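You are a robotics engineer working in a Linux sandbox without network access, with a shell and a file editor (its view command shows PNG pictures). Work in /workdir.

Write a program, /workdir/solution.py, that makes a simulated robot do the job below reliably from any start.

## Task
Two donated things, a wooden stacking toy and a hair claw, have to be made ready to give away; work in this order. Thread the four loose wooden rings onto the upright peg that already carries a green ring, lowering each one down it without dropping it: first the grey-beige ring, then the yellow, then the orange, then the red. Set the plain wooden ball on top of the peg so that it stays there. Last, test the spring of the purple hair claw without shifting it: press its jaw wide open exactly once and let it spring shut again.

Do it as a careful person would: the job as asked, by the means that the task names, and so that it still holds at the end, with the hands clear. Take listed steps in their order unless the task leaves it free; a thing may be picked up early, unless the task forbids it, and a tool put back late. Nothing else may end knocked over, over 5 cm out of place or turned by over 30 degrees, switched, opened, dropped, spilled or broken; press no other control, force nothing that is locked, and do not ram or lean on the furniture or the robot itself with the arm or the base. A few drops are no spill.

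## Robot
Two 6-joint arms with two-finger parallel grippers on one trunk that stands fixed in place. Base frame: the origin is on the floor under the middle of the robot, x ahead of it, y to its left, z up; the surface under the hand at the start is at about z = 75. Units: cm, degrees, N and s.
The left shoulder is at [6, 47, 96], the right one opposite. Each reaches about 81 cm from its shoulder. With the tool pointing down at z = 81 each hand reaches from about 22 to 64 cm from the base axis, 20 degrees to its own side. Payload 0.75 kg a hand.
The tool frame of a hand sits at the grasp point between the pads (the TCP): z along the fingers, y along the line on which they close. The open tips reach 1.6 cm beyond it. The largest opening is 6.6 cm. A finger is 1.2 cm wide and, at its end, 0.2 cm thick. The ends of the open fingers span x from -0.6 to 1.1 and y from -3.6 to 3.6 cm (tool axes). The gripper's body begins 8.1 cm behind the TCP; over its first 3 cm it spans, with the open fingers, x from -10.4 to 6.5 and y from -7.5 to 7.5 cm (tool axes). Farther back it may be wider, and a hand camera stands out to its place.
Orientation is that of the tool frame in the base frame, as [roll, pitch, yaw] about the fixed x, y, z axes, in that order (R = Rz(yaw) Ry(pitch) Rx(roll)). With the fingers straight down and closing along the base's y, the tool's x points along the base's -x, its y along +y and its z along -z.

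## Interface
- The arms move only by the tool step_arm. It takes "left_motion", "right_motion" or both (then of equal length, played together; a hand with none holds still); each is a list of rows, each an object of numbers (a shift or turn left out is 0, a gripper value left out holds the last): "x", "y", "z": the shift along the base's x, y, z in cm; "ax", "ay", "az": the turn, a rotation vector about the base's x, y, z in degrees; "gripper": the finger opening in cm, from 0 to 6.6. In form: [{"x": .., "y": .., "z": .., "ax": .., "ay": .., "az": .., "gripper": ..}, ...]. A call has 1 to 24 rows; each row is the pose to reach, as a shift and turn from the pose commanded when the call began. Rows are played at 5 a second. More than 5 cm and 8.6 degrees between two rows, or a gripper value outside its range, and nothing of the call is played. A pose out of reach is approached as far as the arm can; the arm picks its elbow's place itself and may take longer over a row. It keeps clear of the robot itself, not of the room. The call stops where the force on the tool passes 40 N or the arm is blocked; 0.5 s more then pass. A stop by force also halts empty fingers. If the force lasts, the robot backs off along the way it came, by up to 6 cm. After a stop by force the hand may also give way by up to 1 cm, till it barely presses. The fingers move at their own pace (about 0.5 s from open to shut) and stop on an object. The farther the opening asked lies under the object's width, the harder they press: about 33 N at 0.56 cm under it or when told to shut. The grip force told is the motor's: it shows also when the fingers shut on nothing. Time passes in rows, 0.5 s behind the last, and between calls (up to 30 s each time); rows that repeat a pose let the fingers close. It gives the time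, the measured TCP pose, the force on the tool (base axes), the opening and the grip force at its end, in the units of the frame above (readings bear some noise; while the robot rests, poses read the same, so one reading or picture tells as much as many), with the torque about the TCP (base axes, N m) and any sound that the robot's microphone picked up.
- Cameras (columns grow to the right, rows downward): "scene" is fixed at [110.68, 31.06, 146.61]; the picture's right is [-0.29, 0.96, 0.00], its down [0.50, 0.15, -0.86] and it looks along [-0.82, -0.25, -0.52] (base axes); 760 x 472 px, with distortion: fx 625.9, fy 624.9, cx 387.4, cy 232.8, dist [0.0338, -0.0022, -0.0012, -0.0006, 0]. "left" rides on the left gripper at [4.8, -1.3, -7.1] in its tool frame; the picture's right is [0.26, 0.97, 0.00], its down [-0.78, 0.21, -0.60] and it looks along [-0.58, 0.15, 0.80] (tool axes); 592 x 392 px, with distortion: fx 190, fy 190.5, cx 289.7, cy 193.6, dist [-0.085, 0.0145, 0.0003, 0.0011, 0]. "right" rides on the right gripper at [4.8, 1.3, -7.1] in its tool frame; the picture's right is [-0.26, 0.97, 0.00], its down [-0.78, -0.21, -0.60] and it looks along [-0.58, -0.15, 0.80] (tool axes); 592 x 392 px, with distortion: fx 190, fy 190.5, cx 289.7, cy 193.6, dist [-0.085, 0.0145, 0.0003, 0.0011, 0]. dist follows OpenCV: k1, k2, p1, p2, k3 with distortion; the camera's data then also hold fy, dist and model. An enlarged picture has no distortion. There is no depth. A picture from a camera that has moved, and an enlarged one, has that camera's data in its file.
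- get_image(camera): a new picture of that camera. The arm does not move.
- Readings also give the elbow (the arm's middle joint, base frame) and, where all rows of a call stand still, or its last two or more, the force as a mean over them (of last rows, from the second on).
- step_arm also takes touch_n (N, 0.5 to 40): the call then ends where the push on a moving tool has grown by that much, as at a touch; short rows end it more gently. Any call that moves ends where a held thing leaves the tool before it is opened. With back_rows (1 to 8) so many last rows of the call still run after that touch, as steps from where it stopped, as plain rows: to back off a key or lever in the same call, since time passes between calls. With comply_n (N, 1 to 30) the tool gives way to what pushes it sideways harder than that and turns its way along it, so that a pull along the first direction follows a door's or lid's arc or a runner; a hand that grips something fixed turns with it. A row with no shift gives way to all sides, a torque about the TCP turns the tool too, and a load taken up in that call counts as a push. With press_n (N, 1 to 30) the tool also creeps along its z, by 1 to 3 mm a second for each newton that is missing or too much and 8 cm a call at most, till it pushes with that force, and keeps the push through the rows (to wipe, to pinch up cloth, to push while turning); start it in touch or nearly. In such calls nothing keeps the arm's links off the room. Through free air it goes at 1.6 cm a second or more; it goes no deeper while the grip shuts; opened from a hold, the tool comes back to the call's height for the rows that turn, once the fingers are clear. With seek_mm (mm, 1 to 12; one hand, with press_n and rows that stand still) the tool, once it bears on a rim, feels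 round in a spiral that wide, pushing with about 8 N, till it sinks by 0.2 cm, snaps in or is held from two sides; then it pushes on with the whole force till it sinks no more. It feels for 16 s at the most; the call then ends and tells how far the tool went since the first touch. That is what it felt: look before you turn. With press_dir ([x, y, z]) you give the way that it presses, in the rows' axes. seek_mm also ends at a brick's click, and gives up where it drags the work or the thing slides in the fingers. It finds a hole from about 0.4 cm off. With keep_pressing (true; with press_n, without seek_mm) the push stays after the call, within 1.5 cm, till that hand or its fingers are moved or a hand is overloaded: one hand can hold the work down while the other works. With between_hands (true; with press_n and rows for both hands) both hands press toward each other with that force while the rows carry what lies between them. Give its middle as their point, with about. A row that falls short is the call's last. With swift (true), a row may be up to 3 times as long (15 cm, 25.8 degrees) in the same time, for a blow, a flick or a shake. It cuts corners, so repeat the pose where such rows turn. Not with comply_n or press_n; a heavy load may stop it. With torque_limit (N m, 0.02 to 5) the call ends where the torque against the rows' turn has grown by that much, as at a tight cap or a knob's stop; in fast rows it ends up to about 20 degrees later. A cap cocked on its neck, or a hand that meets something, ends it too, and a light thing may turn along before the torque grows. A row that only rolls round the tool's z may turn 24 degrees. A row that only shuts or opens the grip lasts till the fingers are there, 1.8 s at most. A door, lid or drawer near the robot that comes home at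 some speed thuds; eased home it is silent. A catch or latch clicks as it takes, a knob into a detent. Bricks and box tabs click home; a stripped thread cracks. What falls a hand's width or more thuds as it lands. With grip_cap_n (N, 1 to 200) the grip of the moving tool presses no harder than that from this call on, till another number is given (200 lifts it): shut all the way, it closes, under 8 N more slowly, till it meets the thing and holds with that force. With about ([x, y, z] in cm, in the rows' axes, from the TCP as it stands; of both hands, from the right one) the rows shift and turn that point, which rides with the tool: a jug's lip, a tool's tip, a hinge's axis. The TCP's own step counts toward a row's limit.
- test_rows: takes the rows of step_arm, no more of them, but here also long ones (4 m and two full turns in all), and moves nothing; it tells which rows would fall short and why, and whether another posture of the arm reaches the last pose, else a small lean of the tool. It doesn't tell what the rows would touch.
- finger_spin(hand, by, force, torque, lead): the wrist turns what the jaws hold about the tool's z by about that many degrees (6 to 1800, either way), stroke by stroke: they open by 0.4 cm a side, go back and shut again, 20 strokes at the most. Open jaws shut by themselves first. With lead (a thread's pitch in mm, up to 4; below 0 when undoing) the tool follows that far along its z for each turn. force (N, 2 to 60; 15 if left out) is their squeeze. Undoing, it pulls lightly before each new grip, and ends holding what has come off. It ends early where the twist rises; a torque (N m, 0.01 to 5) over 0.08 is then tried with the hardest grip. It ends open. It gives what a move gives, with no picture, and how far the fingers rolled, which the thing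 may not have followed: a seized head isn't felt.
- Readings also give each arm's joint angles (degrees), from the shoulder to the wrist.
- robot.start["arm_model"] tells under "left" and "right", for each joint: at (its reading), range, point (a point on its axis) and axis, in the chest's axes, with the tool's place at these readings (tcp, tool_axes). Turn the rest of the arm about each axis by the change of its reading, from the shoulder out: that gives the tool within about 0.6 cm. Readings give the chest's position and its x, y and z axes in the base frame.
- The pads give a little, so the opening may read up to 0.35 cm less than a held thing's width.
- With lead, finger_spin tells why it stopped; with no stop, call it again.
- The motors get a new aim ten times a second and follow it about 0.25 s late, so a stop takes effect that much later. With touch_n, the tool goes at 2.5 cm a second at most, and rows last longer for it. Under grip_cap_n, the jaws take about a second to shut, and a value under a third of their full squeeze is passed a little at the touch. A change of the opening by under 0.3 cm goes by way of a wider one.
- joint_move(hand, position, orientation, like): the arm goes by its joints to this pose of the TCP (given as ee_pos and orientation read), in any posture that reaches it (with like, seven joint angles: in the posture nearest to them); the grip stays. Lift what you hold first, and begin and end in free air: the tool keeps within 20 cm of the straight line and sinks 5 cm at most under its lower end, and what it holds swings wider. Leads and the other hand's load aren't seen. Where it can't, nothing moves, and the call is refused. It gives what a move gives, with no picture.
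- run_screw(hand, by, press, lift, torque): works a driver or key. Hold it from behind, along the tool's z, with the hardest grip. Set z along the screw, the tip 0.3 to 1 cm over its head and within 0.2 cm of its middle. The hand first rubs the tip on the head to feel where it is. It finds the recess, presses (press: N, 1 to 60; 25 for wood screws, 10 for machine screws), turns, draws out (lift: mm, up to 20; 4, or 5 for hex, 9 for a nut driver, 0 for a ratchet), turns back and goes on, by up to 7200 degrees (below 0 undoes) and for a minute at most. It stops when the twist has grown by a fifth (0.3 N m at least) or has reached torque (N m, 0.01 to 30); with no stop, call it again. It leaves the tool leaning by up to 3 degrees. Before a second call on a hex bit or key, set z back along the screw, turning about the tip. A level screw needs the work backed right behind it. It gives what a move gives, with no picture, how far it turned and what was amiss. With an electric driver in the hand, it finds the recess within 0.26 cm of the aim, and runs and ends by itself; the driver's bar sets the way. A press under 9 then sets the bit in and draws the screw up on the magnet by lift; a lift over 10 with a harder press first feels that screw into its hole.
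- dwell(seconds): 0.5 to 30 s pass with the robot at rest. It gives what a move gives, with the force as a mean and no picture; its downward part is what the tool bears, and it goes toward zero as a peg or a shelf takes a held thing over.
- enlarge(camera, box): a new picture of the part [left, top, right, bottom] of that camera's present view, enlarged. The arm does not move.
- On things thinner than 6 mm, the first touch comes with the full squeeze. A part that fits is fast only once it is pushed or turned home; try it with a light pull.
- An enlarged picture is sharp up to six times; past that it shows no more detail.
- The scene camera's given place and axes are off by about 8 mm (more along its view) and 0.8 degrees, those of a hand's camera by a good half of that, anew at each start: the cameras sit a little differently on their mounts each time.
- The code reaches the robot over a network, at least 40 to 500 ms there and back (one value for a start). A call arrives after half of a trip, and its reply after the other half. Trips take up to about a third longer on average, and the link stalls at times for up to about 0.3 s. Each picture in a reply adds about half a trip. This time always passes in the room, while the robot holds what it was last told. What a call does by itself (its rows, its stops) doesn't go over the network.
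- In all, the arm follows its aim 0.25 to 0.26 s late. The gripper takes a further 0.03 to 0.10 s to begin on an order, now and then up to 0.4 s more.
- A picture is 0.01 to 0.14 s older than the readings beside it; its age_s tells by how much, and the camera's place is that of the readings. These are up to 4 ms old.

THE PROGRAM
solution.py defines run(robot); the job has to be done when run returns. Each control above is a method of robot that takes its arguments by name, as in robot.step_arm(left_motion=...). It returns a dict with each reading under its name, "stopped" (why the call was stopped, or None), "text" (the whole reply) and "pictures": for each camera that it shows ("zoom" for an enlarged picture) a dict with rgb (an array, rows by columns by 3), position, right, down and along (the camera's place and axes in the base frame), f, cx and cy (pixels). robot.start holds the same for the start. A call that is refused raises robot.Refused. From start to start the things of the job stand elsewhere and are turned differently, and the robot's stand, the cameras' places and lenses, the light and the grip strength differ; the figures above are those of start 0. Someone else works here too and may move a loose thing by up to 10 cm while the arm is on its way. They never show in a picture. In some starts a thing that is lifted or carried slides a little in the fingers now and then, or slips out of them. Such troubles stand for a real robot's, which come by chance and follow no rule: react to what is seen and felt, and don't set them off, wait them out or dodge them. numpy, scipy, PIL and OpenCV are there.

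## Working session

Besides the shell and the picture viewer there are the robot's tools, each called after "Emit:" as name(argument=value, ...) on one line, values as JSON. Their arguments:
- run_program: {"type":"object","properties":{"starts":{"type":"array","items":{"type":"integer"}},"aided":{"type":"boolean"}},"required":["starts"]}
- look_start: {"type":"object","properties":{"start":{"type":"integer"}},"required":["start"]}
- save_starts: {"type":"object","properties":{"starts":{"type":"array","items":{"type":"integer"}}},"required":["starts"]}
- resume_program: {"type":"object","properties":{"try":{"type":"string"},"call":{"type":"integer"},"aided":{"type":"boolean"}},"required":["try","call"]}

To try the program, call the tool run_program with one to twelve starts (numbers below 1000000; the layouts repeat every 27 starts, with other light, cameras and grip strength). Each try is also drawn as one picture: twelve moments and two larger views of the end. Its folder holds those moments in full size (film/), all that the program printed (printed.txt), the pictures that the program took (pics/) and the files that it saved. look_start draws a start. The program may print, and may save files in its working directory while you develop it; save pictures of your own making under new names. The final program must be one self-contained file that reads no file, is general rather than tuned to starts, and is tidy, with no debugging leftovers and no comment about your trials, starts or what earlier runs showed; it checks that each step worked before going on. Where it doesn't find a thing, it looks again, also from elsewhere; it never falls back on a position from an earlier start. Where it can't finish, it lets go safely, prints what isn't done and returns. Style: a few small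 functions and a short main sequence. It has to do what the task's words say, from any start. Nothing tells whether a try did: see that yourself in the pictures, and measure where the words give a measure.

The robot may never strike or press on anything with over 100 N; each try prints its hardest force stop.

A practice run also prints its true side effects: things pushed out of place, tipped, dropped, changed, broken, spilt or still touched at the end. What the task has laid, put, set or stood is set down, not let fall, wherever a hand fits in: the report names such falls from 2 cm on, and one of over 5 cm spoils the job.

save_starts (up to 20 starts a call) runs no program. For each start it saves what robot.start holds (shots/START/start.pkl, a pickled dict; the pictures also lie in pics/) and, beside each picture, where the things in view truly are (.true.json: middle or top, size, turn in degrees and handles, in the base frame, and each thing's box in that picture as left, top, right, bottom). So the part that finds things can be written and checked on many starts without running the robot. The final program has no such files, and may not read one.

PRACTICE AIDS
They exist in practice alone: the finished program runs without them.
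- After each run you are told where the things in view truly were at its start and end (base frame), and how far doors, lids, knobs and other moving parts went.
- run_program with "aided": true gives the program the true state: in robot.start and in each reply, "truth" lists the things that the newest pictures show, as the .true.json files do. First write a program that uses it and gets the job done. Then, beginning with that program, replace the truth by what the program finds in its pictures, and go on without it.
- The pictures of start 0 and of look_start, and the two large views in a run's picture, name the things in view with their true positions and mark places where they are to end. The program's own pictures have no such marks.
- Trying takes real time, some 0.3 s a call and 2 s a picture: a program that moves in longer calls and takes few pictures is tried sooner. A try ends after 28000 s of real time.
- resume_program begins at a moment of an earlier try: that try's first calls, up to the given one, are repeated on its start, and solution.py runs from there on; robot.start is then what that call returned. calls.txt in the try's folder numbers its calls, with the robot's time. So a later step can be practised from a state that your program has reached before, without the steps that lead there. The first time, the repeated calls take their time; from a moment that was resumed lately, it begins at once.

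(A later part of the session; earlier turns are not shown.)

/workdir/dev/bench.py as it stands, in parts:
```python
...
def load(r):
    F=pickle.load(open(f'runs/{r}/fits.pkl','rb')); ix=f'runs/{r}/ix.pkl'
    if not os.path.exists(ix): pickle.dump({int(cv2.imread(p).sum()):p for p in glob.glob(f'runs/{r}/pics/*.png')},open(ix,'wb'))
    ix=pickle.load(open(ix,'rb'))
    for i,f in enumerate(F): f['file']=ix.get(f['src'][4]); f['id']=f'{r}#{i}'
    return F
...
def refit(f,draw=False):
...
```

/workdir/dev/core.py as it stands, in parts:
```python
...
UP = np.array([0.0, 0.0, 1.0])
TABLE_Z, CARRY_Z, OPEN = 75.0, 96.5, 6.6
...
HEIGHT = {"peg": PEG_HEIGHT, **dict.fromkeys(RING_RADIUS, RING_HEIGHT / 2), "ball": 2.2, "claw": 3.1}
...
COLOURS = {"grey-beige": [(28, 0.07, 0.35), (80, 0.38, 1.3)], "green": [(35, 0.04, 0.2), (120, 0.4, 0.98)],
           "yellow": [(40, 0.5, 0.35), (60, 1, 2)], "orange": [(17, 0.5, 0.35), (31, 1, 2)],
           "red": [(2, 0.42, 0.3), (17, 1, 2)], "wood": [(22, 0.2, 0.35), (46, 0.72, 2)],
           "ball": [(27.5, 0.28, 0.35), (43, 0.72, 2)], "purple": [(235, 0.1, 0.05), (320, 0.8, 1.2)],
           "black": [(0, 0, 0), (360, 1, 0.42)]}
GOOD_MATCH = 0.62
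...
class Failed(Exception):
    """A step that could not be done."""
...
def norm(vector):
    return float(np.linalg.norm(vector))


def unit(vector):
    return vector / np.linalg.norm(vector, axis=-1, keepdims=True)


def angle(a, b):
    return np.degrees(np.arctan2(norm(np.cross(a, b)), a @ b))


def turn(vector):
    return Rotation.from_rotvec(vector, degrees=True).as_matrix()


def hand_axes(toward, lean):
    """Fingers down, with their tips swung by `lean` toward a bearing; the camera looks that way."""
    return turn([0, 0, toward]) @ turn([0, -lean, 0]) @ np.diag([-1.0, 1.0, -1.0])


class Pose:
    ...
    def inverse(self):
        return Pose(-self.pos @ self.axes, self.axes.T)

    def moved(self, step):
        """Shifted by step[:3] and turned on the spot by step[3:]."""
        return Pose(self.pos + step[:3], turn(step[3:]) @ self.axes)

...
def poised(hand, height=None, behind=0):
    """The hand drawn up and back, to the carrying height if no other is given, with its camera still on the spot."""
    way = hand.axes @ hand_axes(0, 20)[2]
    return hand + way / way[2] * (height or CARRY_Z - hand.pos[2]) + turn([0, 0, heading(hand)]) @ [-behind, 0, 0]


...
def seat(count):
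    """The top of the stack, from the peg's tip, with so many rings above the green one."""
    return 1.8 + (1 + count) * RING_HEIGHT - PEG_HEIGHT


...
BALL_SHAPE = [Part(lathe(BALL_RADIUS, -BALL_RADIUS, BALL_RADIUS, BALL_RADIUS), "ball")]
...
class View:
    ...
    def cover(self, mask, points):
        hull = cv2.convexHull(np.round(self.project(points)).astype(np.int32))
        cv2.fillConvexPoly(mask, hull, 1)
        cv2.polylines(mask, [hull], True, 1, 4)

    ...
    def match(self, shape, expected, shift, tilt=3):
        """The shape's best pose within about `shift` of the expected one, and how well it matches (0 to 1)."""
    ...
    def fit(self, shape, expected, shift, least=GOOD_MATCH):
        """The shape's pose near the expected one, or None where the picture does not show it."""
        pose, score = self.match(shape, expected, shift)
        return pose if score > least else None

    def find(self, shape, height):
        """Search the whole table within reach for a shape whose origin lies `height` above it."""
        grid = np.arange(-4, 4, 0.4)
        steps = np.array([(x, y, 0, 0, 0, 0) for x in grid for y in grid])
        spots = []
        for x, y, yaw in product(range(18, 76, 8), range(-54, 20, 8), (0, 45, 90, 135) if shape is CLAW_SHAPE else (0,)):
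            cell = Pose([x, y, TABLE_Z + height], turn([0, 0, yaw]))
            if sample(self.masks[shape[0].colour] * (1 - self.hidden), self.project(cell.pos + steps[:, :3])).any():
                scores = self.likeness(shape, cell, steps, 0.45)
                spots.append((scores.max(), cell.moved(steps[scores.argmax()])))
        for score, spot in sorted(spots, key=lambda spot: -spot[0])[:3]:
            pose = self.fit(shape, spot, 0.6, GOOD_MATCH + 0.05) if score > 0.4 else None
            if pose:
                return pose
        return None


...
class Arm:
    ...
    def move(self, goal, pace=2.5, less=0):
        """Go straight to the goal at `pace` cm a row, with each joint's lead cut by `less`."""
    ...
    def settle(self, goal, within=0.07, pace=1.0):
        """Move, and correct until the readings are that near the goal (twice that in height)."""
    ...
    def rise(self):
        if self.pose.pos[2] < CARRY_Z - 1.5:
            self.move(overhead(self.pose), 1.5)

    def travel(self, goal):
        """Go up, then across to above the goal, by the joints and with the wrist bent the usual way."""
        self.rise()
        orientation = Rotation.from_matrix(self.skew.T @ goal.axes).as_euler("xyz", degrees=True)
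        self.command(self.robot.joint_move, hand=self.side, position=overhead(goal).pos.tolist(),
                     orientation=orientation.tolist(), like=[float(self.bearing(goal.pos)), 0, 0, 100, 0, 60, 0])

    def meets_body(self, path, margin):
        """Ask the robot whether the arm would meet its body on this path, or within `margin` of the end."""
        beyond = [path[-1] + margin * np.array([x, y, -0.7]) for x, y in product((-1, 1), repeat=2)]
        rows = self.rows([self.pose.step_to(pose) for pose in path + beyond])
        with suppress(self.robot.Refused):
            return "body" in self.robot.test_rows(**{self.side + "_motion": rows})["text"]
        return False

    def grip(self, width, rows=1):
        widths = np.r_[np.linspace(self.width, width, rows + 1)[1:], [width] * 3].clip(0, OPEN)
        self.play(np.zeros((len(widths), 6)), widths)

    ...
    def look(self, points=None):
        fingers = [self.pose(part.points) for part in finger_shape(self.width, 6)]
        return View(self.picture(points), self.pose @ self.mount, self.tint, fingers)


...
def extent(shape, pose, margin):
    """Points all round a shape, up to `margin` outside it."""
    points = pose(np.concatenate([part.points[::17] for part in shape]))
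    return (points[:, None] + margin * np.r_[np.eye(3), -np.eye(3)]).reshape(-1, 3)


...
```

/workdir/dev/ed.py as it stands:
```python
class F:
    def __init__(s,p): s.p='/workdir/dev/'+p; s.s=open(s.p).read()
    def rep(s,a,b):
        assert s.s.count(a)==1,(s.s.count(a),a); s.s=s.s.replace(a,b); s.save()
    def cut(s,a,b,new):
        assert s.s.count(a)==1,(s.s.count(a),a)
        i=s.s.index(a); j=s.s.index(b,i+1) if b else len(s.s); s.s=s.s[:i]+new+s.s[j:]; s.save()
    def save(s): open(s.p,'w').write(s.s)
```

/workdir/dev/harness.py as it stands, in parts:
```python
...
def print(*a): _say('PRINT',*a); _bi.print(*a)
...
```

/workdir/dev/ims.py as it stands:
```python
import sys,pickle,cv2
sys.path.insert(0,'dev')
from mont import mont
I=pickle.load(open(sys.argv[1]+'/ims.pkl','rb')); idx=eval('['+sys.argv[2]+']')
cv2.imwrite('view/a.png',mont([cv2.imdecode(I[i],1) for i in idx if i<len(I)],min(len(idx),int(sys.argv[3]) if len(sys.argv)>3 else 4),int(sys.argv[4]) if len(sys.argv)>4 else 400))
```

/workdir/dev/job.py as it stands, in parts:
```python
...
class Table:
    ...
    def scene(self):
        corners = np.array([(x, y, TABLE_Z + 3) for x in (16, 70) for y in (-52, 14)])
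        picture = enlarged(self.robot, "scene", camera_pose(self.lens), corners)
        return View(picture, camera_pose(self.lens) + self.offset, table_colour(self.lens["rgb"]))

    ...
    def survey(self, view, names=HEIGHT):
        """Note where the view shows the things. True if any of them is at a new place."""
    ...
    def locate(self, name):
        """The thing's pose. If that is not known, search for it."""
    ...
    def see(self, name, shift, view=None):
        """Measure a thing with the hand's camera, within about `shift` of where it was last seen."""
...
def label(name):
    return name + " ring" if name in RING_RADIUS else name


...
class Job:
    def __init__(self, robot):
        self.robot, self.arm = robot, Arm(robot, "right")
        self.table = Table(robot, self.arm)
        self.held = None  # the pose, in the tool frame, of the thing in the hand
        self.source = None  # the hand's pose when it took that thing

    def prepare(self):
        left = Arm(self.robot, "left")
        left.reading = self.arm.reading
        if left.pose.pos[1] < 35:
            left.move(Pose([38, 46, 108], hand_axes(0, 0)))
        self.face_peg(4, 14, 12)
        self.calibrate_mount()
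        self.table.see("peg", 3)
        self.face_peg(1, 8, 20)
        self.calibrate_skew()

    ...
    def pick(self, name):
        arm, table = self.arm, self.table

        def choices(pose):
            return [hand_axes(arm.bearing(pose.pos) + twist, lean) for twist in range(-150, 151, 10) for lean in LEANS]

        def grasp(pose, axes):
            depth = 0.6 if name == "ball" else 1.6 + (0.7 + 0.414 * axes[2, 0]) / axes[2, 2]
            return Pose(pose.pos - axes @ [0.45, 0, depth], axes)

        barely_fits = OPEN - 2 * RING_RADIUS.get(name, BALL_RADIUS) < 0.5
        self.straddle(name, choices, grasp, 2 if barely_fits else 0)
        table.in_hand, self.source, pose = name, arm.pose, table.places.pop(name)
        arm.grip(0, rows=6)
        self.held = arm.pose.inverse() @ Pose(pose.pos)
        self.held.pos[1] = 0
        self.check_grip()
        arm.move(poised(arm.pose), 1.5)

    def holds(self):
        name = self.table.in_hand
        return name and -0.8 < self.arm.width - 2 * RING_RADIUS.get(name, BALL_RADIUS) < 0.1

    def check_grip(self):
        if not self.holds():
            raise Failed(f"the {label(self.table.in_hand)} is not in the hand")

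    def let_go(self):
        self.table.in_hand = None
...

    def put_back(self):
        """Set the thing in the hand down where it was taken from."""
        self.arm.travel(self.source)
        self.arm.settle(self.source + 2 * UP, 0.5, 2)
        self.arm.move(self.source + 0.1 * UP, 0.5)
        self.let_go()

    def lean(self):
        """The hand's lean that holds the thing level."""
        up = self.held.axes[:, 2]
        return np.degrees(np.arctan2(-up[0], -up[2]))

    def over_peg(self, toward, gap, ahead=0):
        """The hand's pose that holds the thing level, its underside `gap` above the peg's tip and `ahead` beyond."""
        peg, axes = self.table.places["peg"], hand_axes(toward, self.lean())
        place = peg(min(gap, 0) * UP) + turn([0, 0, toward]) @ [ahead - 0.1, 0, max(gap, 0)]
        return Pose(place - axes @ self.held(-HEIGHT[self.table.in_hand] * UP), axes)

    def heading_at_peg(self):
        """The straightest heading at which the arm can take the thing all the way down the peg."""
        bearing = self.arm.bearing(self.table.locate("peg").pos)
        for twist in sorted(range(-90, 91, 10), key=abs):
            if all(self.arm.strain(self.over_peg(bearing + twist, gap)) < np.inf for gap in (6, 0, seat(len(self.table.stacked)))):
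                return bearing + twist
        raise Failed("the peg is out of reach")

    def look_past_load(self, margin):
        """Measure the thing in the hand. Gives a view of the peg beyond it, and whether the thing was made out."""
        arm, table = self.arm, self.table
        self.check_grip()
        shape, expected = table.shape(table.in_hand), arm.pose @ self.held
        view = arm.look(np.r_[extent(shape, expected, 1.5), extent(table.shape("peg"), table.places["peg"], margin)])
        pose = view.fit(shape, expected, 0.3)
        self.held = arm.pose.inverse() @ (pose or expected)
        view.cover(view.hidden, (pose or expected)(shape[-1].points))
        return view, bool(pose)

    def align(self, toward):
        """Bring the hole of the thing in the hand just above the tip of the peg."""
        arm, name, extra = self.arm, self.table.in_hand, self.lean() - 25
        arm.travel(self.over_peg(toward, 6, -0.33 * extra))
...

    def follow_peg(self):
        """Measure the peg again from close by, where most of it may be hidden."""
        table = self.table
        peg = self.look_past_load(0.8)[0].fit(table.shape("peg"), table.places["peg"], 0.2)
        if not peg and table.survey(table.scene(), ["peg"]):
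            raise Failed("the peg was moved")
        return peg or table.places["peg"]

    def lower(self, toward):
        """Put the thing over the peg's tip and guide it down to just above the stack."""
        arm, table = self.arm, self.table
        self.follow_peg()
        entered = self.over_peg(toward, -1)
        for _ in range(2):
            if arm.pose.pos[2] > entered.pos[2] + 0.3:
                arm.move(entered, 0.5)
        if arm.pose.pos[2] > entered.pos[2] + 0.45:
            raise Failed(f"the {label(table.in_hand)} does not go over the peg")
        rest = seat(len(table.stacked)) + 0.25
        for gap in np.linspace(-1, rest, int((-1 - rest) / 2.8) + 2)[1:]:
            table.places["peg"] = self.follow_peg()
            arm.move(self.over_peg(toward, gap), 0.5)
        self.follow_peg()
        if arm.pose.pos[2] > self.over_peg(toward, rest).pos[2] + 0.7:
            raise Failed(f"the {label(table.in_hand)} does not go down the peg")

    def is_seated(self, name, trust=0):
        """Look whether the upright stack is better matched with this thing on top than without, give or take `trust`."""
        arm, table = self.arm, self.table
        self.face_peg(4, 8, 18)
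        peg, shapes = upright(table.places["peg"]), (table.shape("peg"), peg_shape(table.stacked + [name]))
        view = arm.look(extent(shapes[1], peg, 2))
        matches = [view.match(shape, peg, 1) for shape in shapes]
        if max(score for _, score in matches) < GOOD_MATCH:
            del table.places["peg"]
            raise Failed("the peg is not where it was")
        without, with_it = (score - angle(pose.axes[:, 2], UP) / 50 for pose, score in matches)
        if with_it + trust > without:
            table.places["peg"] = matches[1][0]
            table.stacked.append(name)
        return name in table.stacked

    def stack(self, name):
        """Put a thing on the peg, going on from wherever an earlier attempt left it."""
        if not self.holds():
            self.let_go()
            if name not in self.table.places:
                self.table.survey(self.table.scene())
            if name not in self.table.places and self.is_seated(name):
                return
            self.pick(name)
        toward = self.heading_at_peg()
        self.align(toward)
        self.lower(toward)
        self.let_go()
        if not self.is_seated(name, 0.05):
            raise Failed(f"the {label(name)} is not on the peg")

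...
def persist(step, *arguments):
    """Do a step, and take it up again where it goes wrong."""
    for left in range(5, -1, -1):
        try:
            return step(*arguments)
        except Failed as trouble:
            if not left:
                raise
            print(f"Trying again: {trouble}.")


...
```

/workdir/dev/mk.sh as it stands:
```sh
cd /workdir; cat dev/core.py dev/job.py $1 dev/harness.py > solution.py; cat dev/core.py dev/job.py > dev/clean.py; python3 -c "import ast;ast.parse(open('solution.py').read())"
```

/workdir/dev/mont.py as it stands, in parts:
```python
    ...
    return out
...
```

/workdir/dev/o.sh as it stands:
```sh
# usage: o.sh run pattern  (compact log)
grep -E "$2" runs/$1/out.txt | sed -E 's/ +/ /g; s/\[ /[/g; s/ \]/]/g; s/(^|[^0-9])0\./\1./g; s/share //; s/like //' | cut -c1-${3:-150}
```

```bash
cd /workdir && python3 - <<'E'
import sys; sys.path.insert(0,'dev')
from ed import F
c=F('core.py')
c.rep('pose = self.fit(shape, spot, 0.6, GOOD_MATCH + 0.05) if score > 0.4 else None','pose = self.fit(shape, spot, 0.6, 0.8 if shape is BALL_SHAPE else 0.7) if score > 0.4 else None')
j=F('job.py')
j.cut('''        self.held = None  # the pose''','    def prepare(self','''        self.held = None  # the pose, in the tool frame, of the thing in the hand
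        self.sources = {}  # for each thing taken up: the hand's pose then, and the height of the surface
        self.offers = 0  # how often the thing was brought to the peg with the present grip

''')
j.cut('''        table.in_hand, self.source, pose = name''','    def holds(self','''        pose = table.places.pop(name)
        table.in_hand, self.sources[name], self.offers = name, (arm.pose, pose.pos[2] - HEIGHT[name]), 0
        arm.grip(0, rows=6)
        self.held = arm.pose.inverse() @ pose
        self.held.pos[1] = 0
        self.check_grip()
        arm.move(poised(arm.pose), 1.5)
        self.check_grip()

''')
j.cut('    def put_back(self','    def follow_peg(self','''    def put_back(self):
        """Set the thing in the hand down where it was taken from."""
        name = self.table.in_hand
        hand, surface = self.sources[name]
        hand += (surface - (hand @ self.held)(self.table.shape(name)[-1].points)[:, 2].min()) * UP
        self.arm.travel(poised(hand))
        self.arm.settle(poised(hand, 2), 0.3, 2)
        self.arm.move(hand + 0.1 * UP, 0.5)
        self.let_go()

    def lean(self):
        """The hand's lean that holds the thing level."""
        up = self.held.axes[:, 2]
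        return np.degrees(np.arctan2(-up[0], -up[2]))

    def over_peg(self, toward, gap, ahead=0):
        """The hand's pose that holds the thing level, its underside `gap` above the peg's tip and `ahead` beyond."""
        name, peg, roll = self.table.in_hand, self.table.places["peg"], np.degrees(np.arcsin(self.held.axes[1, 2]))
        if not -10 < self.lean() < 62 or abs(roll) > 20:
            raise Failed(f"the {label(name)} sits askew in the hand")
        axes = turn([0, 0, toward]) @ turn([roll, 0, 0]) @ hand_axes(0, self.lean())
        place = peg(min(gap, 0) * UP) + turn([0, 0, toward]) @ [ahead - 0.1, 0, max(gap, 0)]
        return Pose(place - axes @ self.held(-HEIGHT[name] * UP), axes)

    def path_to_peg(self, toward):
        """The hand's poses for a far and a near look at the peg, then with the thing over its tip and on the stack."""
        extra, near = self.lean() - 25, 2 if self.table.in_hand == "ball" else 3
        stops = (6, -0.33 * extra), (2, near - 0.08 * extra), (0.6, 0), (seat(len(self.table.stacked)), 0)
        return [self.over_peg(toward, gap, ahead) for gap, ahead in stops]

    def heading_at_peg(self):
        """The straightest heading at which the arm can take the thing all the way down the peg."""
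        bearing = self.arm.bearing(self.table.locate("peg").pos)
        for twist in sorted(range(-90, 91, 10), key=abs):
            path = self.path_to_peg(bearing + twist)
            if max(map(self.arm.strain, path)) < np.inf and not self.arm.meets_body(path, 0.5):
                return bearing + twist
        raise Failed("the peg is out of reach")

    def look_past_load(self, margin):
        """Measure the thing in the hand, which may have slid. Gives a view of the peg, and whether the thing was made out."""
        arm, table = self.arm, self.table
        self.check_grip()
        shape, expected = table.shape(table.in_hand), arm.pose @ self.held
        view = arm.look(np.r_[extent(shape, expected, 1.5), extent(table.shape("peg"), table.places["peg"], margin)])
        pose, score = view.match(shape, expected, 0.3)
        if score < 0.9:
            slid, better = view.match(shape, expected, 0.7, tilt=14)
            if better > score + 0.07:
                pose, score = slid, better
        if score > 0.55:
            self.held = arm.pose.inverse() @ pose
        view.cover(view.hidden, (arm.pose @ self.held)(shape[-1].points))
        return view, score > 0.55

    def align(self, toward):
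        """Bring the hole of the thing in the hand just above the tip of the peg."""
        self.arm.travel(self.path_to_peg(toward)[0])
        for stage, shift, within in ((1, 1.2, 0.3), (2, 0.3, 0.07)):
            view, made_out = self.look_past_load(0.5 + shift)
            if not made_out:
                raise Failed(f"cannot make out the {label(self.table.in_hand)} in the hand")
            self.table.see("peg", shift, view)
            self.arm.settle(self.path_to_peg(toward)[stage], within)

''')
j.rep('''        self.follow_peg()
        entered =''','''        self.follow_peg()
        arm.settle(self.path_to_peg(toward)[2], 0.13)
        entered =''')
j.cut('    def stack(self','        toward = self.heading_at_peg()','''    def stack(self, name):
        """Put a thing on the peg, going on from wherever an earlier attempt left it."""
        if self.holds() and self.offers >= 2:
            self.put_back()
        if not self.holds():
            self.let_go()
            if name in self.sources and self.is_seated(name):
                return
            self.pick(name)
        self.offers += 1
''')
j.rep('range(5, -1, -1)','range(7, -1, -1)')
E
cat > dev/x_drop.py <<'E'

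# dev only: exercise the recovery code by opening the fingers on purpose
_done=set()
_align=Job.align; _lower=Job.lower; _hap=Job.heading_at_peg; _fp=Job.follow_peg
def _hap2(self):
    n=self.table.in_hand
    if n=='grey-beige' and n not in _done:
        _done.add(n); self.arm.move(poised(self.sources[n][0],6)); self.arm.grip(OPEN); self.arm.grip(0); self.arm.rise()
    if n=='orange' and n not in _done:
        _done.add(n); self.offers=2; raise Failed('test put back')
    if n=='ball' and n not in _done:
        _done.add(n); self.arm.move(poised(self.sources[n][0],4)); self.arm.grip(OPEN); self.arm.rise(); self.arm.grip(0)
    return _hap(self)
Job.heading_at_peg=_hap2
def _fp2(self):
    n=self.table.in_hand
    if n=='yellow' and n not in _done and self.arm.pose.pos[2]<87:
        _done.add(n); self.arm.grip(OPEN)
    return _fp(self)
Job.follow_peg=_fp2
def _al2(self,t):
    n=self.table.in_hand
    if n=='red' and n not in _done:
        _done.add(n); self.arm.grip(OPEN); self.arm.grip(0)
    return _align(self,t)
Job.align=_al2
E
sh dev/mk.sh dev/x_drop.py
```

```text
(no output)
```

Emit:
run_program(starts=[27,29], aided=true)

```text
start 27: the program ran to its end; ended at 730 s after 392 calls; force stops 0; side effects: none; picture: runs/023_start27/film.png
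truly, at the start (base frame, cm): stacking ring middle [53.7, -21.6, 75.9], turned -84.0 degrees; stacking peg middle [39.0, -28.0, 81.3], turned -90.0 degrees; stacking ring middle [43.4, -19.8, 75.9], turned -9.0 degrees; stacking ring middle [39.0, -39.1, 75.9], turned 85.0 degrees; stacking ring middle [29.3, -25.8, 75.9], turned -129.0 degrees; wooden ball middle [50.8, -2.4, 77.2], turned -67.0 degrees; hair claw jaw middle [35.8, -5.0, 76.7], turned to -0.0 degrees (shut 0.0, open 60.0); packing card middle [47.0, 54.0, 75.0], turned -90.0 degrees; stacking ring middle [39.0, -28.0, 77.7], turned -90.0 degrees; gift box lid middle [54.9, 22.0, 83.9], turned -88.0 degrees; ink pad middle [59.0, 50.0, 75.8], turned -90.0 degrees; rubber stamp middle [57.0, 60.0, 78.9], turned -90.0 degrees; nail polish bottle cap middle [53.1, -61.7, 79.5], turned -90.0 degrees; nail polish bottle cap middle [50.1, -66.8, 79.5], turned -90.0 degrees; nail polish bottle cap middle [52.5, -64.7, 79.5], turned -90.0 degrees; nail polish bottle cap middle [47.7, -68.9, 79.5], turned -90.0 degrees
truly, at the end (base frame, cm): stacking ring middle [39.0, -27.8, 79.6], turned -14.0 degrees; stacking peg middle [39.1, -27.9, 81.3], turned -90.0 degrees; stacking ring middle [38.9, -27.9, 81.4], turned 94.0 degrees; stacking ring middle [39.0, -27.8, 83.3], turned 7.0 degrees; stacking ring middle [39.1, -27.9, 85.1], turned -24.0 degrees; wooden ball middle [39.0, -27.9, 89.8], turned -60.0 degrees; hair claw jaw middle [35.8, -5.0, 76.7], turned to -0.0 degrees (shut 0.0, open 60.0); stacking ring middle [39.1, -27.9, 77.7], turned -90.0 degrees; song book middle [56.1, -38.0, 75.6], turned -102.0 degrees; nail polish bottle cap middle [53.1, -61.7, 79.5], turned -90.0 degrees;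 nail polish bottle cap middle [57.3, -60.5, 79.5], turned -90.0 degrees; xylophone mallet middle [65.1, -49.1, 76.1], turned 5.0 degrees; nail polish bottle cap middle [55.8, -63.2, 79.5], turned -90.0 degrees; nail polish bottle middle [53.1, -61.7, 78.6], turned -90.0 degrees; nail polish bottle cap middle [52.5, -64.7, 79.5], turned -90.0 degrees; nail polish bottle middle [57.3, -60.5, 78.6], turned -90.0 degrees
truly, parts that move: hair claw jaw turns from 0 (shut) to 60 (open) degrees: -0 at the start, -0 to -0 on the way, -0 at the end; rear wheels turns from 0 (shut) to 360 (open) degrees: -0 at the start, -0 to -0 on the way, -0 at the end; front wheels turns from 0 (shut) to 360 (open) degrees: -0 at the start, -0 to -0 on the way, -0 at the end
Trying again: the grey-beige ring is not in the hand.
Trying again: the yellow ring is not in the hand.
Trying again: test put back.
Trying again: the red ring is not in the hand.
Trying again: the ball is not in the hand.
Trying again: the ball is not on the peg.
Trying again: cannot find the ball.
Trying again: cannot find the ball.
Trying again: cannot find the ball.
Trying again: cannot find the ball.
Trying again: cannot find the ball.
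Not done: putting the ball on the peg, testing the claw (cannot find the ball).

start 29: the program ran to its end; ended at 559 s after 306 calls; force stops 0; side effects: none; picture: runs/023_start29/film.png
truly, at the start (base frame, cm): stacking ring middle [52.7, -18.2, 75.9], turned -160.0 degrees; stacking peg middle [39.0, -23.0, 81.3], turned -90.0 degrees; stacking ring middle [42.0, -13.0, 75.9], turned -90.0 degrees; stacking ring middle [38.0, -32.8, 75.9], turned 19.0 degrees; stacking ring middle [30.2, -22.2, 75.9], turned 24.0 degrees; wooden ball middle [49.2, 4.4, 77.2], turned 150.0 degrees; hair claw jaw middle [35.8, 0.0, 76.7], turned to -0.0 degrees (shut 0.0, open 60.0); stacking ring middle [39.0, -23.0, 77.7], turned -90.0 degrees; gift box lid middle [54.9, 27.0, 83.9], turned -88.0 degrees; packing card middle [47.0, 59.0, 75.0], turned -90.0 degrees; ink pad middle [59.0, 55.0, 75.8], turned -90.0 degrees; gift box middle [54.9, 27.0, 79.8], turned -88.0 degrees; rubber stamp middle [57.0, 65.0, 78.9], turned -90.0 degrees; song book middle [56.1, -33.0, 75.6], turned -102.0 degrees; kitchen scale tare button middle [68.4, 51.5, 76.9], slid to -0.0 (shut 0.0, open 0.2); hair claw middle [33.4, 0.0, 77.2], turned -90.0 degrees
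truly, at the end (base frame, cm): stacking ring middle [39.0, -23.0, 79.6], turned 178.0 degrees; stacking peg middle [39.0, -23.0, 81.3], turned -90.0 degrees; stacking ring middle [39.2, -23.1, 81.4], turned -100.0 degrees; stacking ring middle [39.1, -23.0, 83.3], turned -70.0 degrees; stacking ring middle [39.0, -23.0, 85.1], turned 74.0 degrees; wooden ball middle [39.0, -22.9, 88.3], turned 116.0 degrees; hair claw jaw middle [36.0, 0.1, 76.7], turned to -0.0 degrees (shut 0.0, open 60.0); hair claw middle [33.5, 0.1, 77.2], turned -90.0 degrees; stacking ring middle [39.0, -23.0, 77.7], turned -90.0 degrees; gift box lid middle [54.9, 27.0, 83.9], turned -88.0 degrees; gift box middle [54.9, 27.0, 79.8], turned -88.0 degrees; packing card middle [47.0, 59.0, 75.0], turned -90.0 degrees; ink pad middle [59.0, 55.0, 75.8], turned -90.0 degrees; rubber stamp middle [57.0, 65.0, 78.9], turned -90.0 degrees; kitchen scale tare button middle [68.4, 51.5, 76.9], slid to -0.0 (shut 0.0, open 0.2); song book middle [56.1, -33.0, 75.6], turned -102.0 degrees
truly, parts that move: hair claw jaw turns from 0 (shut) to 60 (open) degrees: -0 at the start, -0 to 60 on the way, -0 at the end; kitchen scale tare button slides from 0 (shut) to 2 (open) mm: -0 at the start, -0 to -0 on the way, -0 at the end; rear wheels turns from 0 (shut) to 360 (open) degrees: -0 at the start, -0 to -0 on the way, -0 at the end; front wheels turns from 0 (shut) to 360 (open) degrees: -0 at the start, -0 to -0 on the way, -0 at the end
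Trying again: the grey-beige ring is not in the hand.
Trying again: the yellow ring is not in the hand.
Trying again: test put back.
Trying again: the red ring is not in the hand.
Trying again: the ball is not in the hand.
```

```bash
cd /workdir && sh dev/o.sh 023_start27 '.' 140 | awk '/ball is not in the hand/{f=1} /ball is not on the peg/{f=0} f' | grep -E 'ball|mv|peg' | tail -32 | sed -E 's/ d \[[^]]*\] \[[^]]*\]//'; sh dev/o.sh 023_start29 'fit#[0-9]+ ball' | sed 's/.*true//' | uniq | tail -8
```

```text
263 479s fit#210 ball .95 .80 ok err [-.31 .53 .72] true [52.4, 3.0, 77.2] tilt 151
264 482s mv [.81 .36 -2.7] miss [-.2 -.02 .77] F [-7.6, -8.9, -.3] w 6.58
265 484s mv [.2 .02 -.77] miss [. .03 .26] F [-17.1, -18.9, .8] w 6.58
266 484s fit#211 ball .95 .76 ok err [-.26 .46 .73] true [52.4, 3.0, 77.2] tilt 151
267 487s mv [.28 .16 -2.24] miss [.11 .04 -.24] F [.9, .2, -.6] w 6.58
268 487s fit#212 ball .98 .81 ok err [-.26 .43 .75] true [52.4, 3.0, 77.2] tilt 151
269 487s fit#213 ball .98 .78 ok err [-.25 .43 .75] true [52.4, 3.0, 77.2] tilt 151
271 495s mv [-2.08 -2.32 17.66] miss [.49 .38 -.35] F [.7, .5, -2.7] w 4.41
274 498s fit#214 ball .90 .93 ok err [-.23 .33 .79] true [37.8, -28.3, 94.4] tilt 153
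274 498s fit#215 peg .93 .91 ok err [.05 .28 .67] true [39.1, -27.9, 81.3] tilt 0
275 502s mv [2.84 1.1 -2.71] miss [-.28 -.2 .38] F [1.4, 2.9, 1.6] w 4.41
276 504s mv [.28 .2 -.38] miss [.05 -.05 -.02] F [-2.4, -2.4, -1.4] w 4.41
277 504s fit#216 ball .91 .80 ok err [-.11 -.01 .75] true [40.6, -26.9, 91.7] tilt 151
277 504s fit#217 ball .90 .80 ok err [-.11 -.01 .75] true [40.6, -26.9, 91.7] tilt 151
277 504s fit#218 peg .92 .96 ok err [.04 -.01 .65] true [39.1, -27.9, 81.3] tilt 0
278 508s mv [-1.43 -1.05 -1.4] miss [-.03 -.06 -.29] F [5.9, 3.4, -.6] w 4.41
279 510s mv [.03 .06 .29] miss [-.01 .06 .04] F [9.2, 4.0, -.8] w 4.41
280 510s fit#219 ball .96 .84 ok err [-.06 -.1 .8] true [39.1, -27.8, 90.3] tilt 151
280 510s fit#220 peg .92 .91 ok err [.08 -.06 .72] true [39.1, -27.9, 81.3] tilt 0
281 514s mv [.01 -.08 -1.65] miss [.34 .14 1.16] F [-2.3, .0, 4.4] w 4.41
282 516s mv [-.34 -.14 -1.16] miss [.02 .06 -.] F [-.3, .5, 5.3] w 4.15
283 516s fit#221 ball .41 .39 NO err [.3 .14 .3] true [39.0, -28.0, 89.8] tilt 152
283 516s fit#222 ball .27 .42 NO err [1.84 1.02 -1.49] true [39.0, -28.0, 89.8] tilt 152
283 516s fit#223 peg .95 .91 ok err [. -.09 .67] true [39.1, -27.9, 81.3] tilt 0
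284 520s mv [-.04 -.15 -.28] miss [.11 .12 .26] F [-1.6, -.1, 9.2] w 4.15
285 520s fit#224 ball .36 .37 NO err [.8 .19 -.25] true [39.1, -28.0, 89.8] tilt 151
285 520s fit#225 ball .32 .50 NO err [1.75 .5 -1.26] true [39.1, -28.0, 89.8] tilt 151
285 520s fit#226 peg .96 .91 ok err [.03 -.09 .65] true [39.1, -27.9, 81.3] tilt 0
287 527s mv [. . 6.66] miss [-.22 -.05 -.94] F [4.6, 2.0, -2.0] w 6.61
287 527s > is_seated ball .05
289 528s fit#227 peg .81 .72 ok err [-.13 .69 .46] true [39.1, -27.9, 81.3] tilt 0
289 528s fit#228 peg .63 .75 ok err [-.3 .61 2.13] true [39.1, -27.9, 81.3] tilt 0
 [49.2, 4.4, 77.2] tilt 0
 [48.0, 2.9, 77.2] tilt 0
 [36.4, -24.7, 95.0] tilt 2
 [40.1, -22.3, 91.9] tilt 1
 [39.1, -23.0, 90.3] tilt 1
 [39.0, -23.2, 88.6] tilt 0
 [39.3, -22.9, 88.6] tilt 1
```

```bash
cd /workdir && python3 - <<'E'
import re,glob,numpy as np,pickle
R=[];W=[];S=[]
for d in sorted(glob.glob('runs/01[35]*')+glob.glob('runs/02[123]*')):
    T=open(d+'/out.txt').read()
    for seg in re.findall(r'> lower(.*?)< lower',T,re.S):
        M=[(float(a.split()[2]),float(b.split()[2]),float(w)) for a,b,w in re.findall(r'mv \[(.*?)\] miss \[(.*?)\].* w ([\d.]+)',seg)]
        R.append(next(m[1] for m in M if m[0]<-1)); W.append(round(M[0][2]-M[-1][2],2))
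    S+=[round(float(f['score']),2) for f in pickle.load(open(d+'/fits.pkl','rb')) if 'follow_peg' in f['by'] and f['name']!='peg']
print(len(R),sorted(R)[-14:],sorted(W)[-8:],sorted(S)[:16])
E
python3 dev/ims.py runs/023_start27 "219,221,222" 3 420
```

```text
120 [0.41, 0.42, 0.42, 0.42, 0.42, 0.42, 0.43, 0.44, 0.47, 0.48, 0.49, 0.54, 0.54, 1.16] [0.0, 0.01, 0.01, 0.04, 0.04, 0.26, 0.54, 0.59] [0.32, 0.37, 0.38, 0.4, 0.66, 0.68, 0.72, 0.72, 0.73, 0.73, 0.76, 0.76, 0.77, 0.78, 0.78, 0.79]
```

View /workdir/view/a.png

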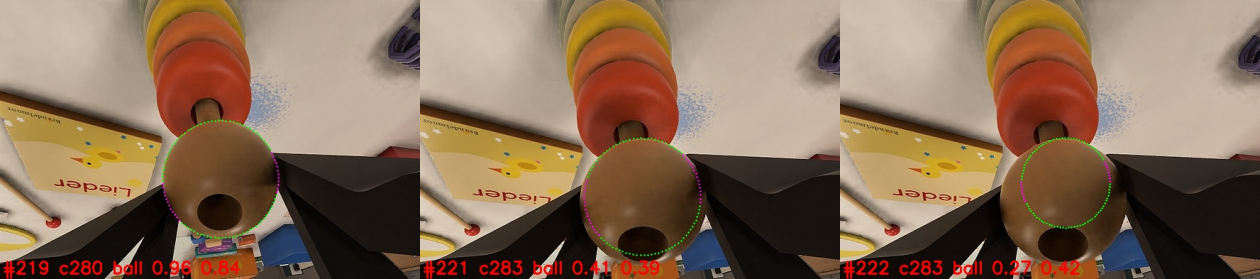

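```bash
cd /workdir && sed -n 1,30p dev/bench.py | cut -c1-200; ls runs/023_start27/pics | head -4
```

```text
import sys,pickle,glob,os,cv2,numpy as np,time
sys.path.insert(0,'dev'); import clean as S
from multiprocessing import Pool
cv2.setNumThreads(1)
np.set_printoptions(precision=2,suppress=True,linewidth=200)
def load(r):
    F=pickle.load(open(f'runs/{r}/fits.pkl','rb')); ix=f'runs/{r}/ix.pkl'
    if not os.path.exists(ix): pickle.dump({int(cv2.imread(p).sum()):p for p in glob.glob(f'runs/{r}/pics/*.png')},open(ix,'wb'))
    ix=pickle.load(open(ix,'rb'))
    for i,f in enumerate(F): f['file']=ix.get(f['src'][4]); f['id']=f'{r}#{i}'
    return F
def view(f):
    _,p,pose,tint,_=f['src']; v=S.View({**p,'rgb':cv2.imread(f['file'])[...,::-1].copy()},S.Pose(*pose),tint); v.hidden=cv2.imdecode(f['hidden'],0); return v
def shape(f):
    n=f['name']
    if n=='peg': return S.peg_shape(list(S.RING_RADIUS)[:f['parts']-3]+['ball']*bool(f.get('ball')))
    return {'ball':S.BALL_SHAPE,'claw':S.CLAW_SHAPE}.get(n) or S.ring_shape(n)[-f['parts']:]
def refit(f,draw=False):
    v=view(f); sh=shape(f); R=[]; o=v.refine
    def g(*a,**k): R.append(o(*a,**k)); return R[-1]
    v.refine=g; p,score=v.match(sh,S.Pose(*f['expected']),*f['a'],**f['k']); out=score>S.GOOD_MATCH; share=next((r[1] for r in R if r[0] is p),0)
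    lk=v.likeness(sh,p,np.zeros((1,6)),.25,np.nan)[0] if share else 0
    im=None
    if draw:
        im=v.rgb[...,::-1].copy(); pl,_,_,seen=v.outline(sh,p)
        for u,s in zip(v.project(pl),seen): cv2.circle(im,tuple(int(round(np.clip(x,-1e4,1e4))) for x in u),1,(0,255,0) if s else (255,0,255),-1)
        cv2.putText(im,f"{f['id']} {share:.2f} {lk:.2f}",(4,im.shape[0]-8),0,.8,(0,0,255),2)
    return dict(pos=p.pos,axes=p.axes,share=share,like=lk,ok=bool(out),im=im)
def pairs(runs):
    P=[]
000_left.json
000_left.png
000_right.json
000_right.png
```

```bash
cd /workdir && export OMP_NUM_THREADS=1 && sed -n 1,28p dev/bench.py > dev/rf.py && cat > dev/t_ball.py <<'E'
import sys; sys.path.insert(0,'dev')
from rf import *
F=[f for r in sorted(glob.glob('runs/02[123]*')) for f in load(r[5:]) if f['name']=='ball' and f['true'] is not None and f['file']]
held=sorted([f for f in F if 'look_past_load' in f['by']],key=lambda f:f['score'])[:24]
false=sorted([f for f in F if 'find' in f['by'] and np.linalg.norm(f['got'][0]-f['true'])>4.2],key=lambda f:-f['score'])[:24]
def go(a):
    f,v=a; S.COLOURS['ball']=[v,(43,0.75,2)]; r=refit(f); return round((2*r['share']+float(r['like']))/3,2), round(float(np.linalg.norm(r['pos']-f['got'][0])),2)
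with Pool(2) as P:
    for v in ((27.5,.28,.35),(27,.28,.2),(25,.25,.15)):
        h=P.map(go,[(f,v) for f in held]); print(v,'held',*[x[0] for x in h],'\n  shift',*[x[1] for x in h],'\n  false',sorted(x[0] for x in P.map(go,[(f,v) for f in false]))[-6:])
E
python3 dev/t_ball.py
```

```text
(27.5, 0.28, 0.35) held 0.32 0.37 0.38 0.4 0.66 0.68 0.72 0.72 0.73 0.77 0.78 0.78 0.78 0.79 0.78 0.79 0.8 0.8 0.81 0.81 0.81 0.82 0.82 0.82 
  shift 0.0 0.0 0.0 0.0 0.0 0.0 0.0 0.0 0.0 0.0 0.0 0.0 0.0 0.0 0.0 0.0 0.0 0.0 0.0 0.0 0.0 0.0 0.0 0.0 
  false [0.67, 0.67, 0.68, 0.68, 0.7, 0.75]
(27, 0.28, 0.2) held 0.4 0.41 0.39 0.57 0.78 0.77 0.79 0.79 0.8 0.86 0.88 0.86 0.86 0.81 0.82 0.88 0.87 0.84 0.88 0.88 0.85 0.9 0.84 0.84 
  shift 1.22 0.38 0.75 0.09 0.0 0.0 0.0 0.0 0.0 0.0 0.0 0.0 0.0 0.0 0.0 0.0 0.0 0.0 0.0 0.0 0.0 0.0 0.0 0.0 
  false [0.67, 0.67, 0.68, 0.68, 0.68, 0.7]
(25, 0.25, 0.15) held 0.44 0.44 0.46 0.48 0.87 0.86 0.91 0.9 0.92 0.95 0.92 0.89 0.97 0.83 0.87 0.92 0.89 0.9 0.96 0.9 0.95 0.94 0.92 0.92 
  shift 1.18 0.34 0.83 1.18 0.0 0.0 0.0 0.0 0.0 0.0 0.0 0.0 0.0 0.0 0.0 0.0 0.0 0.0 0.0 0.0 0.0 0.0 0.0 0.0 
  false [0.69, 0.69, 0.71, 0.72, 0.72, 0.77]
```

```bash
cd /workdir && export OMP_NUM_THREADS=1 && python3 - <<'E'
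import sys; sys.path.insert(0,'dev')
from ed import F
c=F('core.py')
c.rep('[(27.5, 0.28, 0.35), (43, 0.72, 2)]','[(26, 0.26, 0.18), (43, 0.75, 2)]')
j=F('job.py')
j.cut('    def look_past_load(self','    def is_seated(self','''    def look_past_load(self, margin):
        """Measure the thing in the hand, which may have slid. Gives a view of the peg beyond it."""
        arm, table = self.arm, self.table
        self.check_grip()
        shape, expected = table.shape(table.in_hand), arm.pose @ self.held
        view = arm.look(np.r_[extent(shape, expected, 1.5), extent(table.shape("peg"), table.places["peg"], margin)])
        pose, score = view.match(shape, expected, 0.3)
        if score < 0.9:
            slid, better = view.match(shape, expected, 0.7, tilt=14)
            if better > score + 0.07:
                pose, score = slid, better
        if score < GOOD_MATCH:
            raise Failed(f"cannot make out the {label(table.in_hand)} in the hand")
        self.held = arm.pose.inverse() @ pose
        view.cover(view.hidden, pose(shape[-1].points))
        return view

    def align(self, toward):
        """Bring the hole of the thing in the hand just above the tip of the peg."""
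        self.arm.travel(self.path_to_peg(toward)[0])
        for stage, shift, within in ((1, 1.2, 0.3), (2, 0.3, 0.07)):
            self.table.see("peg", shift, self.look_past_load(0.5 + shift))
            self.arm.settle(self.path_to_peg(toward)[stage], within)
        self.follow_peg()
        self.arm.settle(self.path_to_peg(toward)[2], 0.13)

    def follow_peg(self):
        """Measure the peg again from close by, where most of it may be hidden."""
        table = self.table
        peg = self.look_past_load(0.8).fit(table.shape("peg"), table.places["peg"], 0.2)
        if not peg and table.survey(table.scene(), ["peg"]):
            raise Failed("the peg was moved")
        return peg or table.places["peg"]

    def lower(self, toward):
        """Put the thing over the peg's tip and guide it down to just above the stack."""
        arm, table = self.arm, self.table

        def sink(gap):
            for leeway in (0.85, 0.6):
                goal = self.over_peg(toward, gap)
                arm.move(goal, 0.5)
                short = arm.pose.pos[2] - goal.pos[2]
                if short > leeway:
                    raise Failed(f"the {label(table.in_hand)} does not go down the peg")
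                if short < 0.4:
                    return

        rest = seat(len(table.stacked)) + 0.25
        for gap in np.linspace(-1, rest, int((-1 - rest) / 2.8) + 2):
            sink(gap)
            table.places["peg"] = self.follow_peg()

''')
E
sh dev/mk.sh; cat > dev/t_slide.py <<'E'
import sys; sys.path.insert(0,'dev')
from rf import *
F=[f for r in sorted(glob.glob('runs/022*')) for f in load(r[5:]) if f['name']!='peg' and f['file'] and 'look_past_load' in f['by']][::2]
def go(i):
    f=F[i]; rng=np.random.default_rng(i); v=view(f); sh=shape(f); true=S.Pose(*f['got'])
    y=v.pose.axes@[.97,-.21,-.15]; d=rng.normal(size=3); d=S.unit(d-y*(d@y))*rng.uniform(.4,1.0)
    ex=true.moved(np.r_[d,y*rng.uniform(-18,18)*(f['name']!='ball')])
    pose,score=v.match(sh,ex,.3)
    if score<.9:
        s,b=v.match(sh,ex,.7,tilt=14)
        if b>score+.07: pose,score=s,b
    return f['name'],round(float(score),2),round(S.norm(pose.pos-true.pos),2),round(float(S.angle(pose.axes[:,2],true.axes[:,2])))
with Pool(2) as P: R=P.map(go,range(len(F)))
print(len(R),sum(r[0]=='ball' for r in R),[r for r in R if r[2]>.06 or r[3]>2])
E
python3 dev/t_slide.py; python3 - <<'E'
import re,glob,numpy as np
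R=[]
for d in sorted(glob.glob('/workdir/runs/02[12]*')):
    for seg in re.findall(r'> lower(.*?)< lower',open(d+'/out.txt').read(),re.S):
        R.append([float(b.split()[2]) for b in re.findall(r'miss \[(.*?)\]',seg)])
print('last',np.percentile([r[-1] for r in R],[0,10,50,90,100]),'all',np.sort(sum(R,[]))[-6:])
E
```

```text
120 16 [('ball', 0.58, 1.02, 0), ('red', 0.66, 0.53, 9), ('yellow', 0.67, 0.42, 4), ('orange', 0.65, 0.27, 9), ('ball', 0.53, 0.44, 0)]
last [-0.16  -0.086  0.02   0.13   0.2  ] all [0.38 0.38 0.39 0.42 0.47 0.49]
```

```bash
cd /workdir && python3 - <<'E'
import sys; sys.path.insert(0,'dev')
from ed import F
F('job.py').rep('''        if score < GOOD_MATCH:
            raise Failed(f"cannot make out''','''        if score < 0.7:
            raise Failed(f"cannot make out''')
E
sh dev/mk.sh
```

```text
(no output)
```

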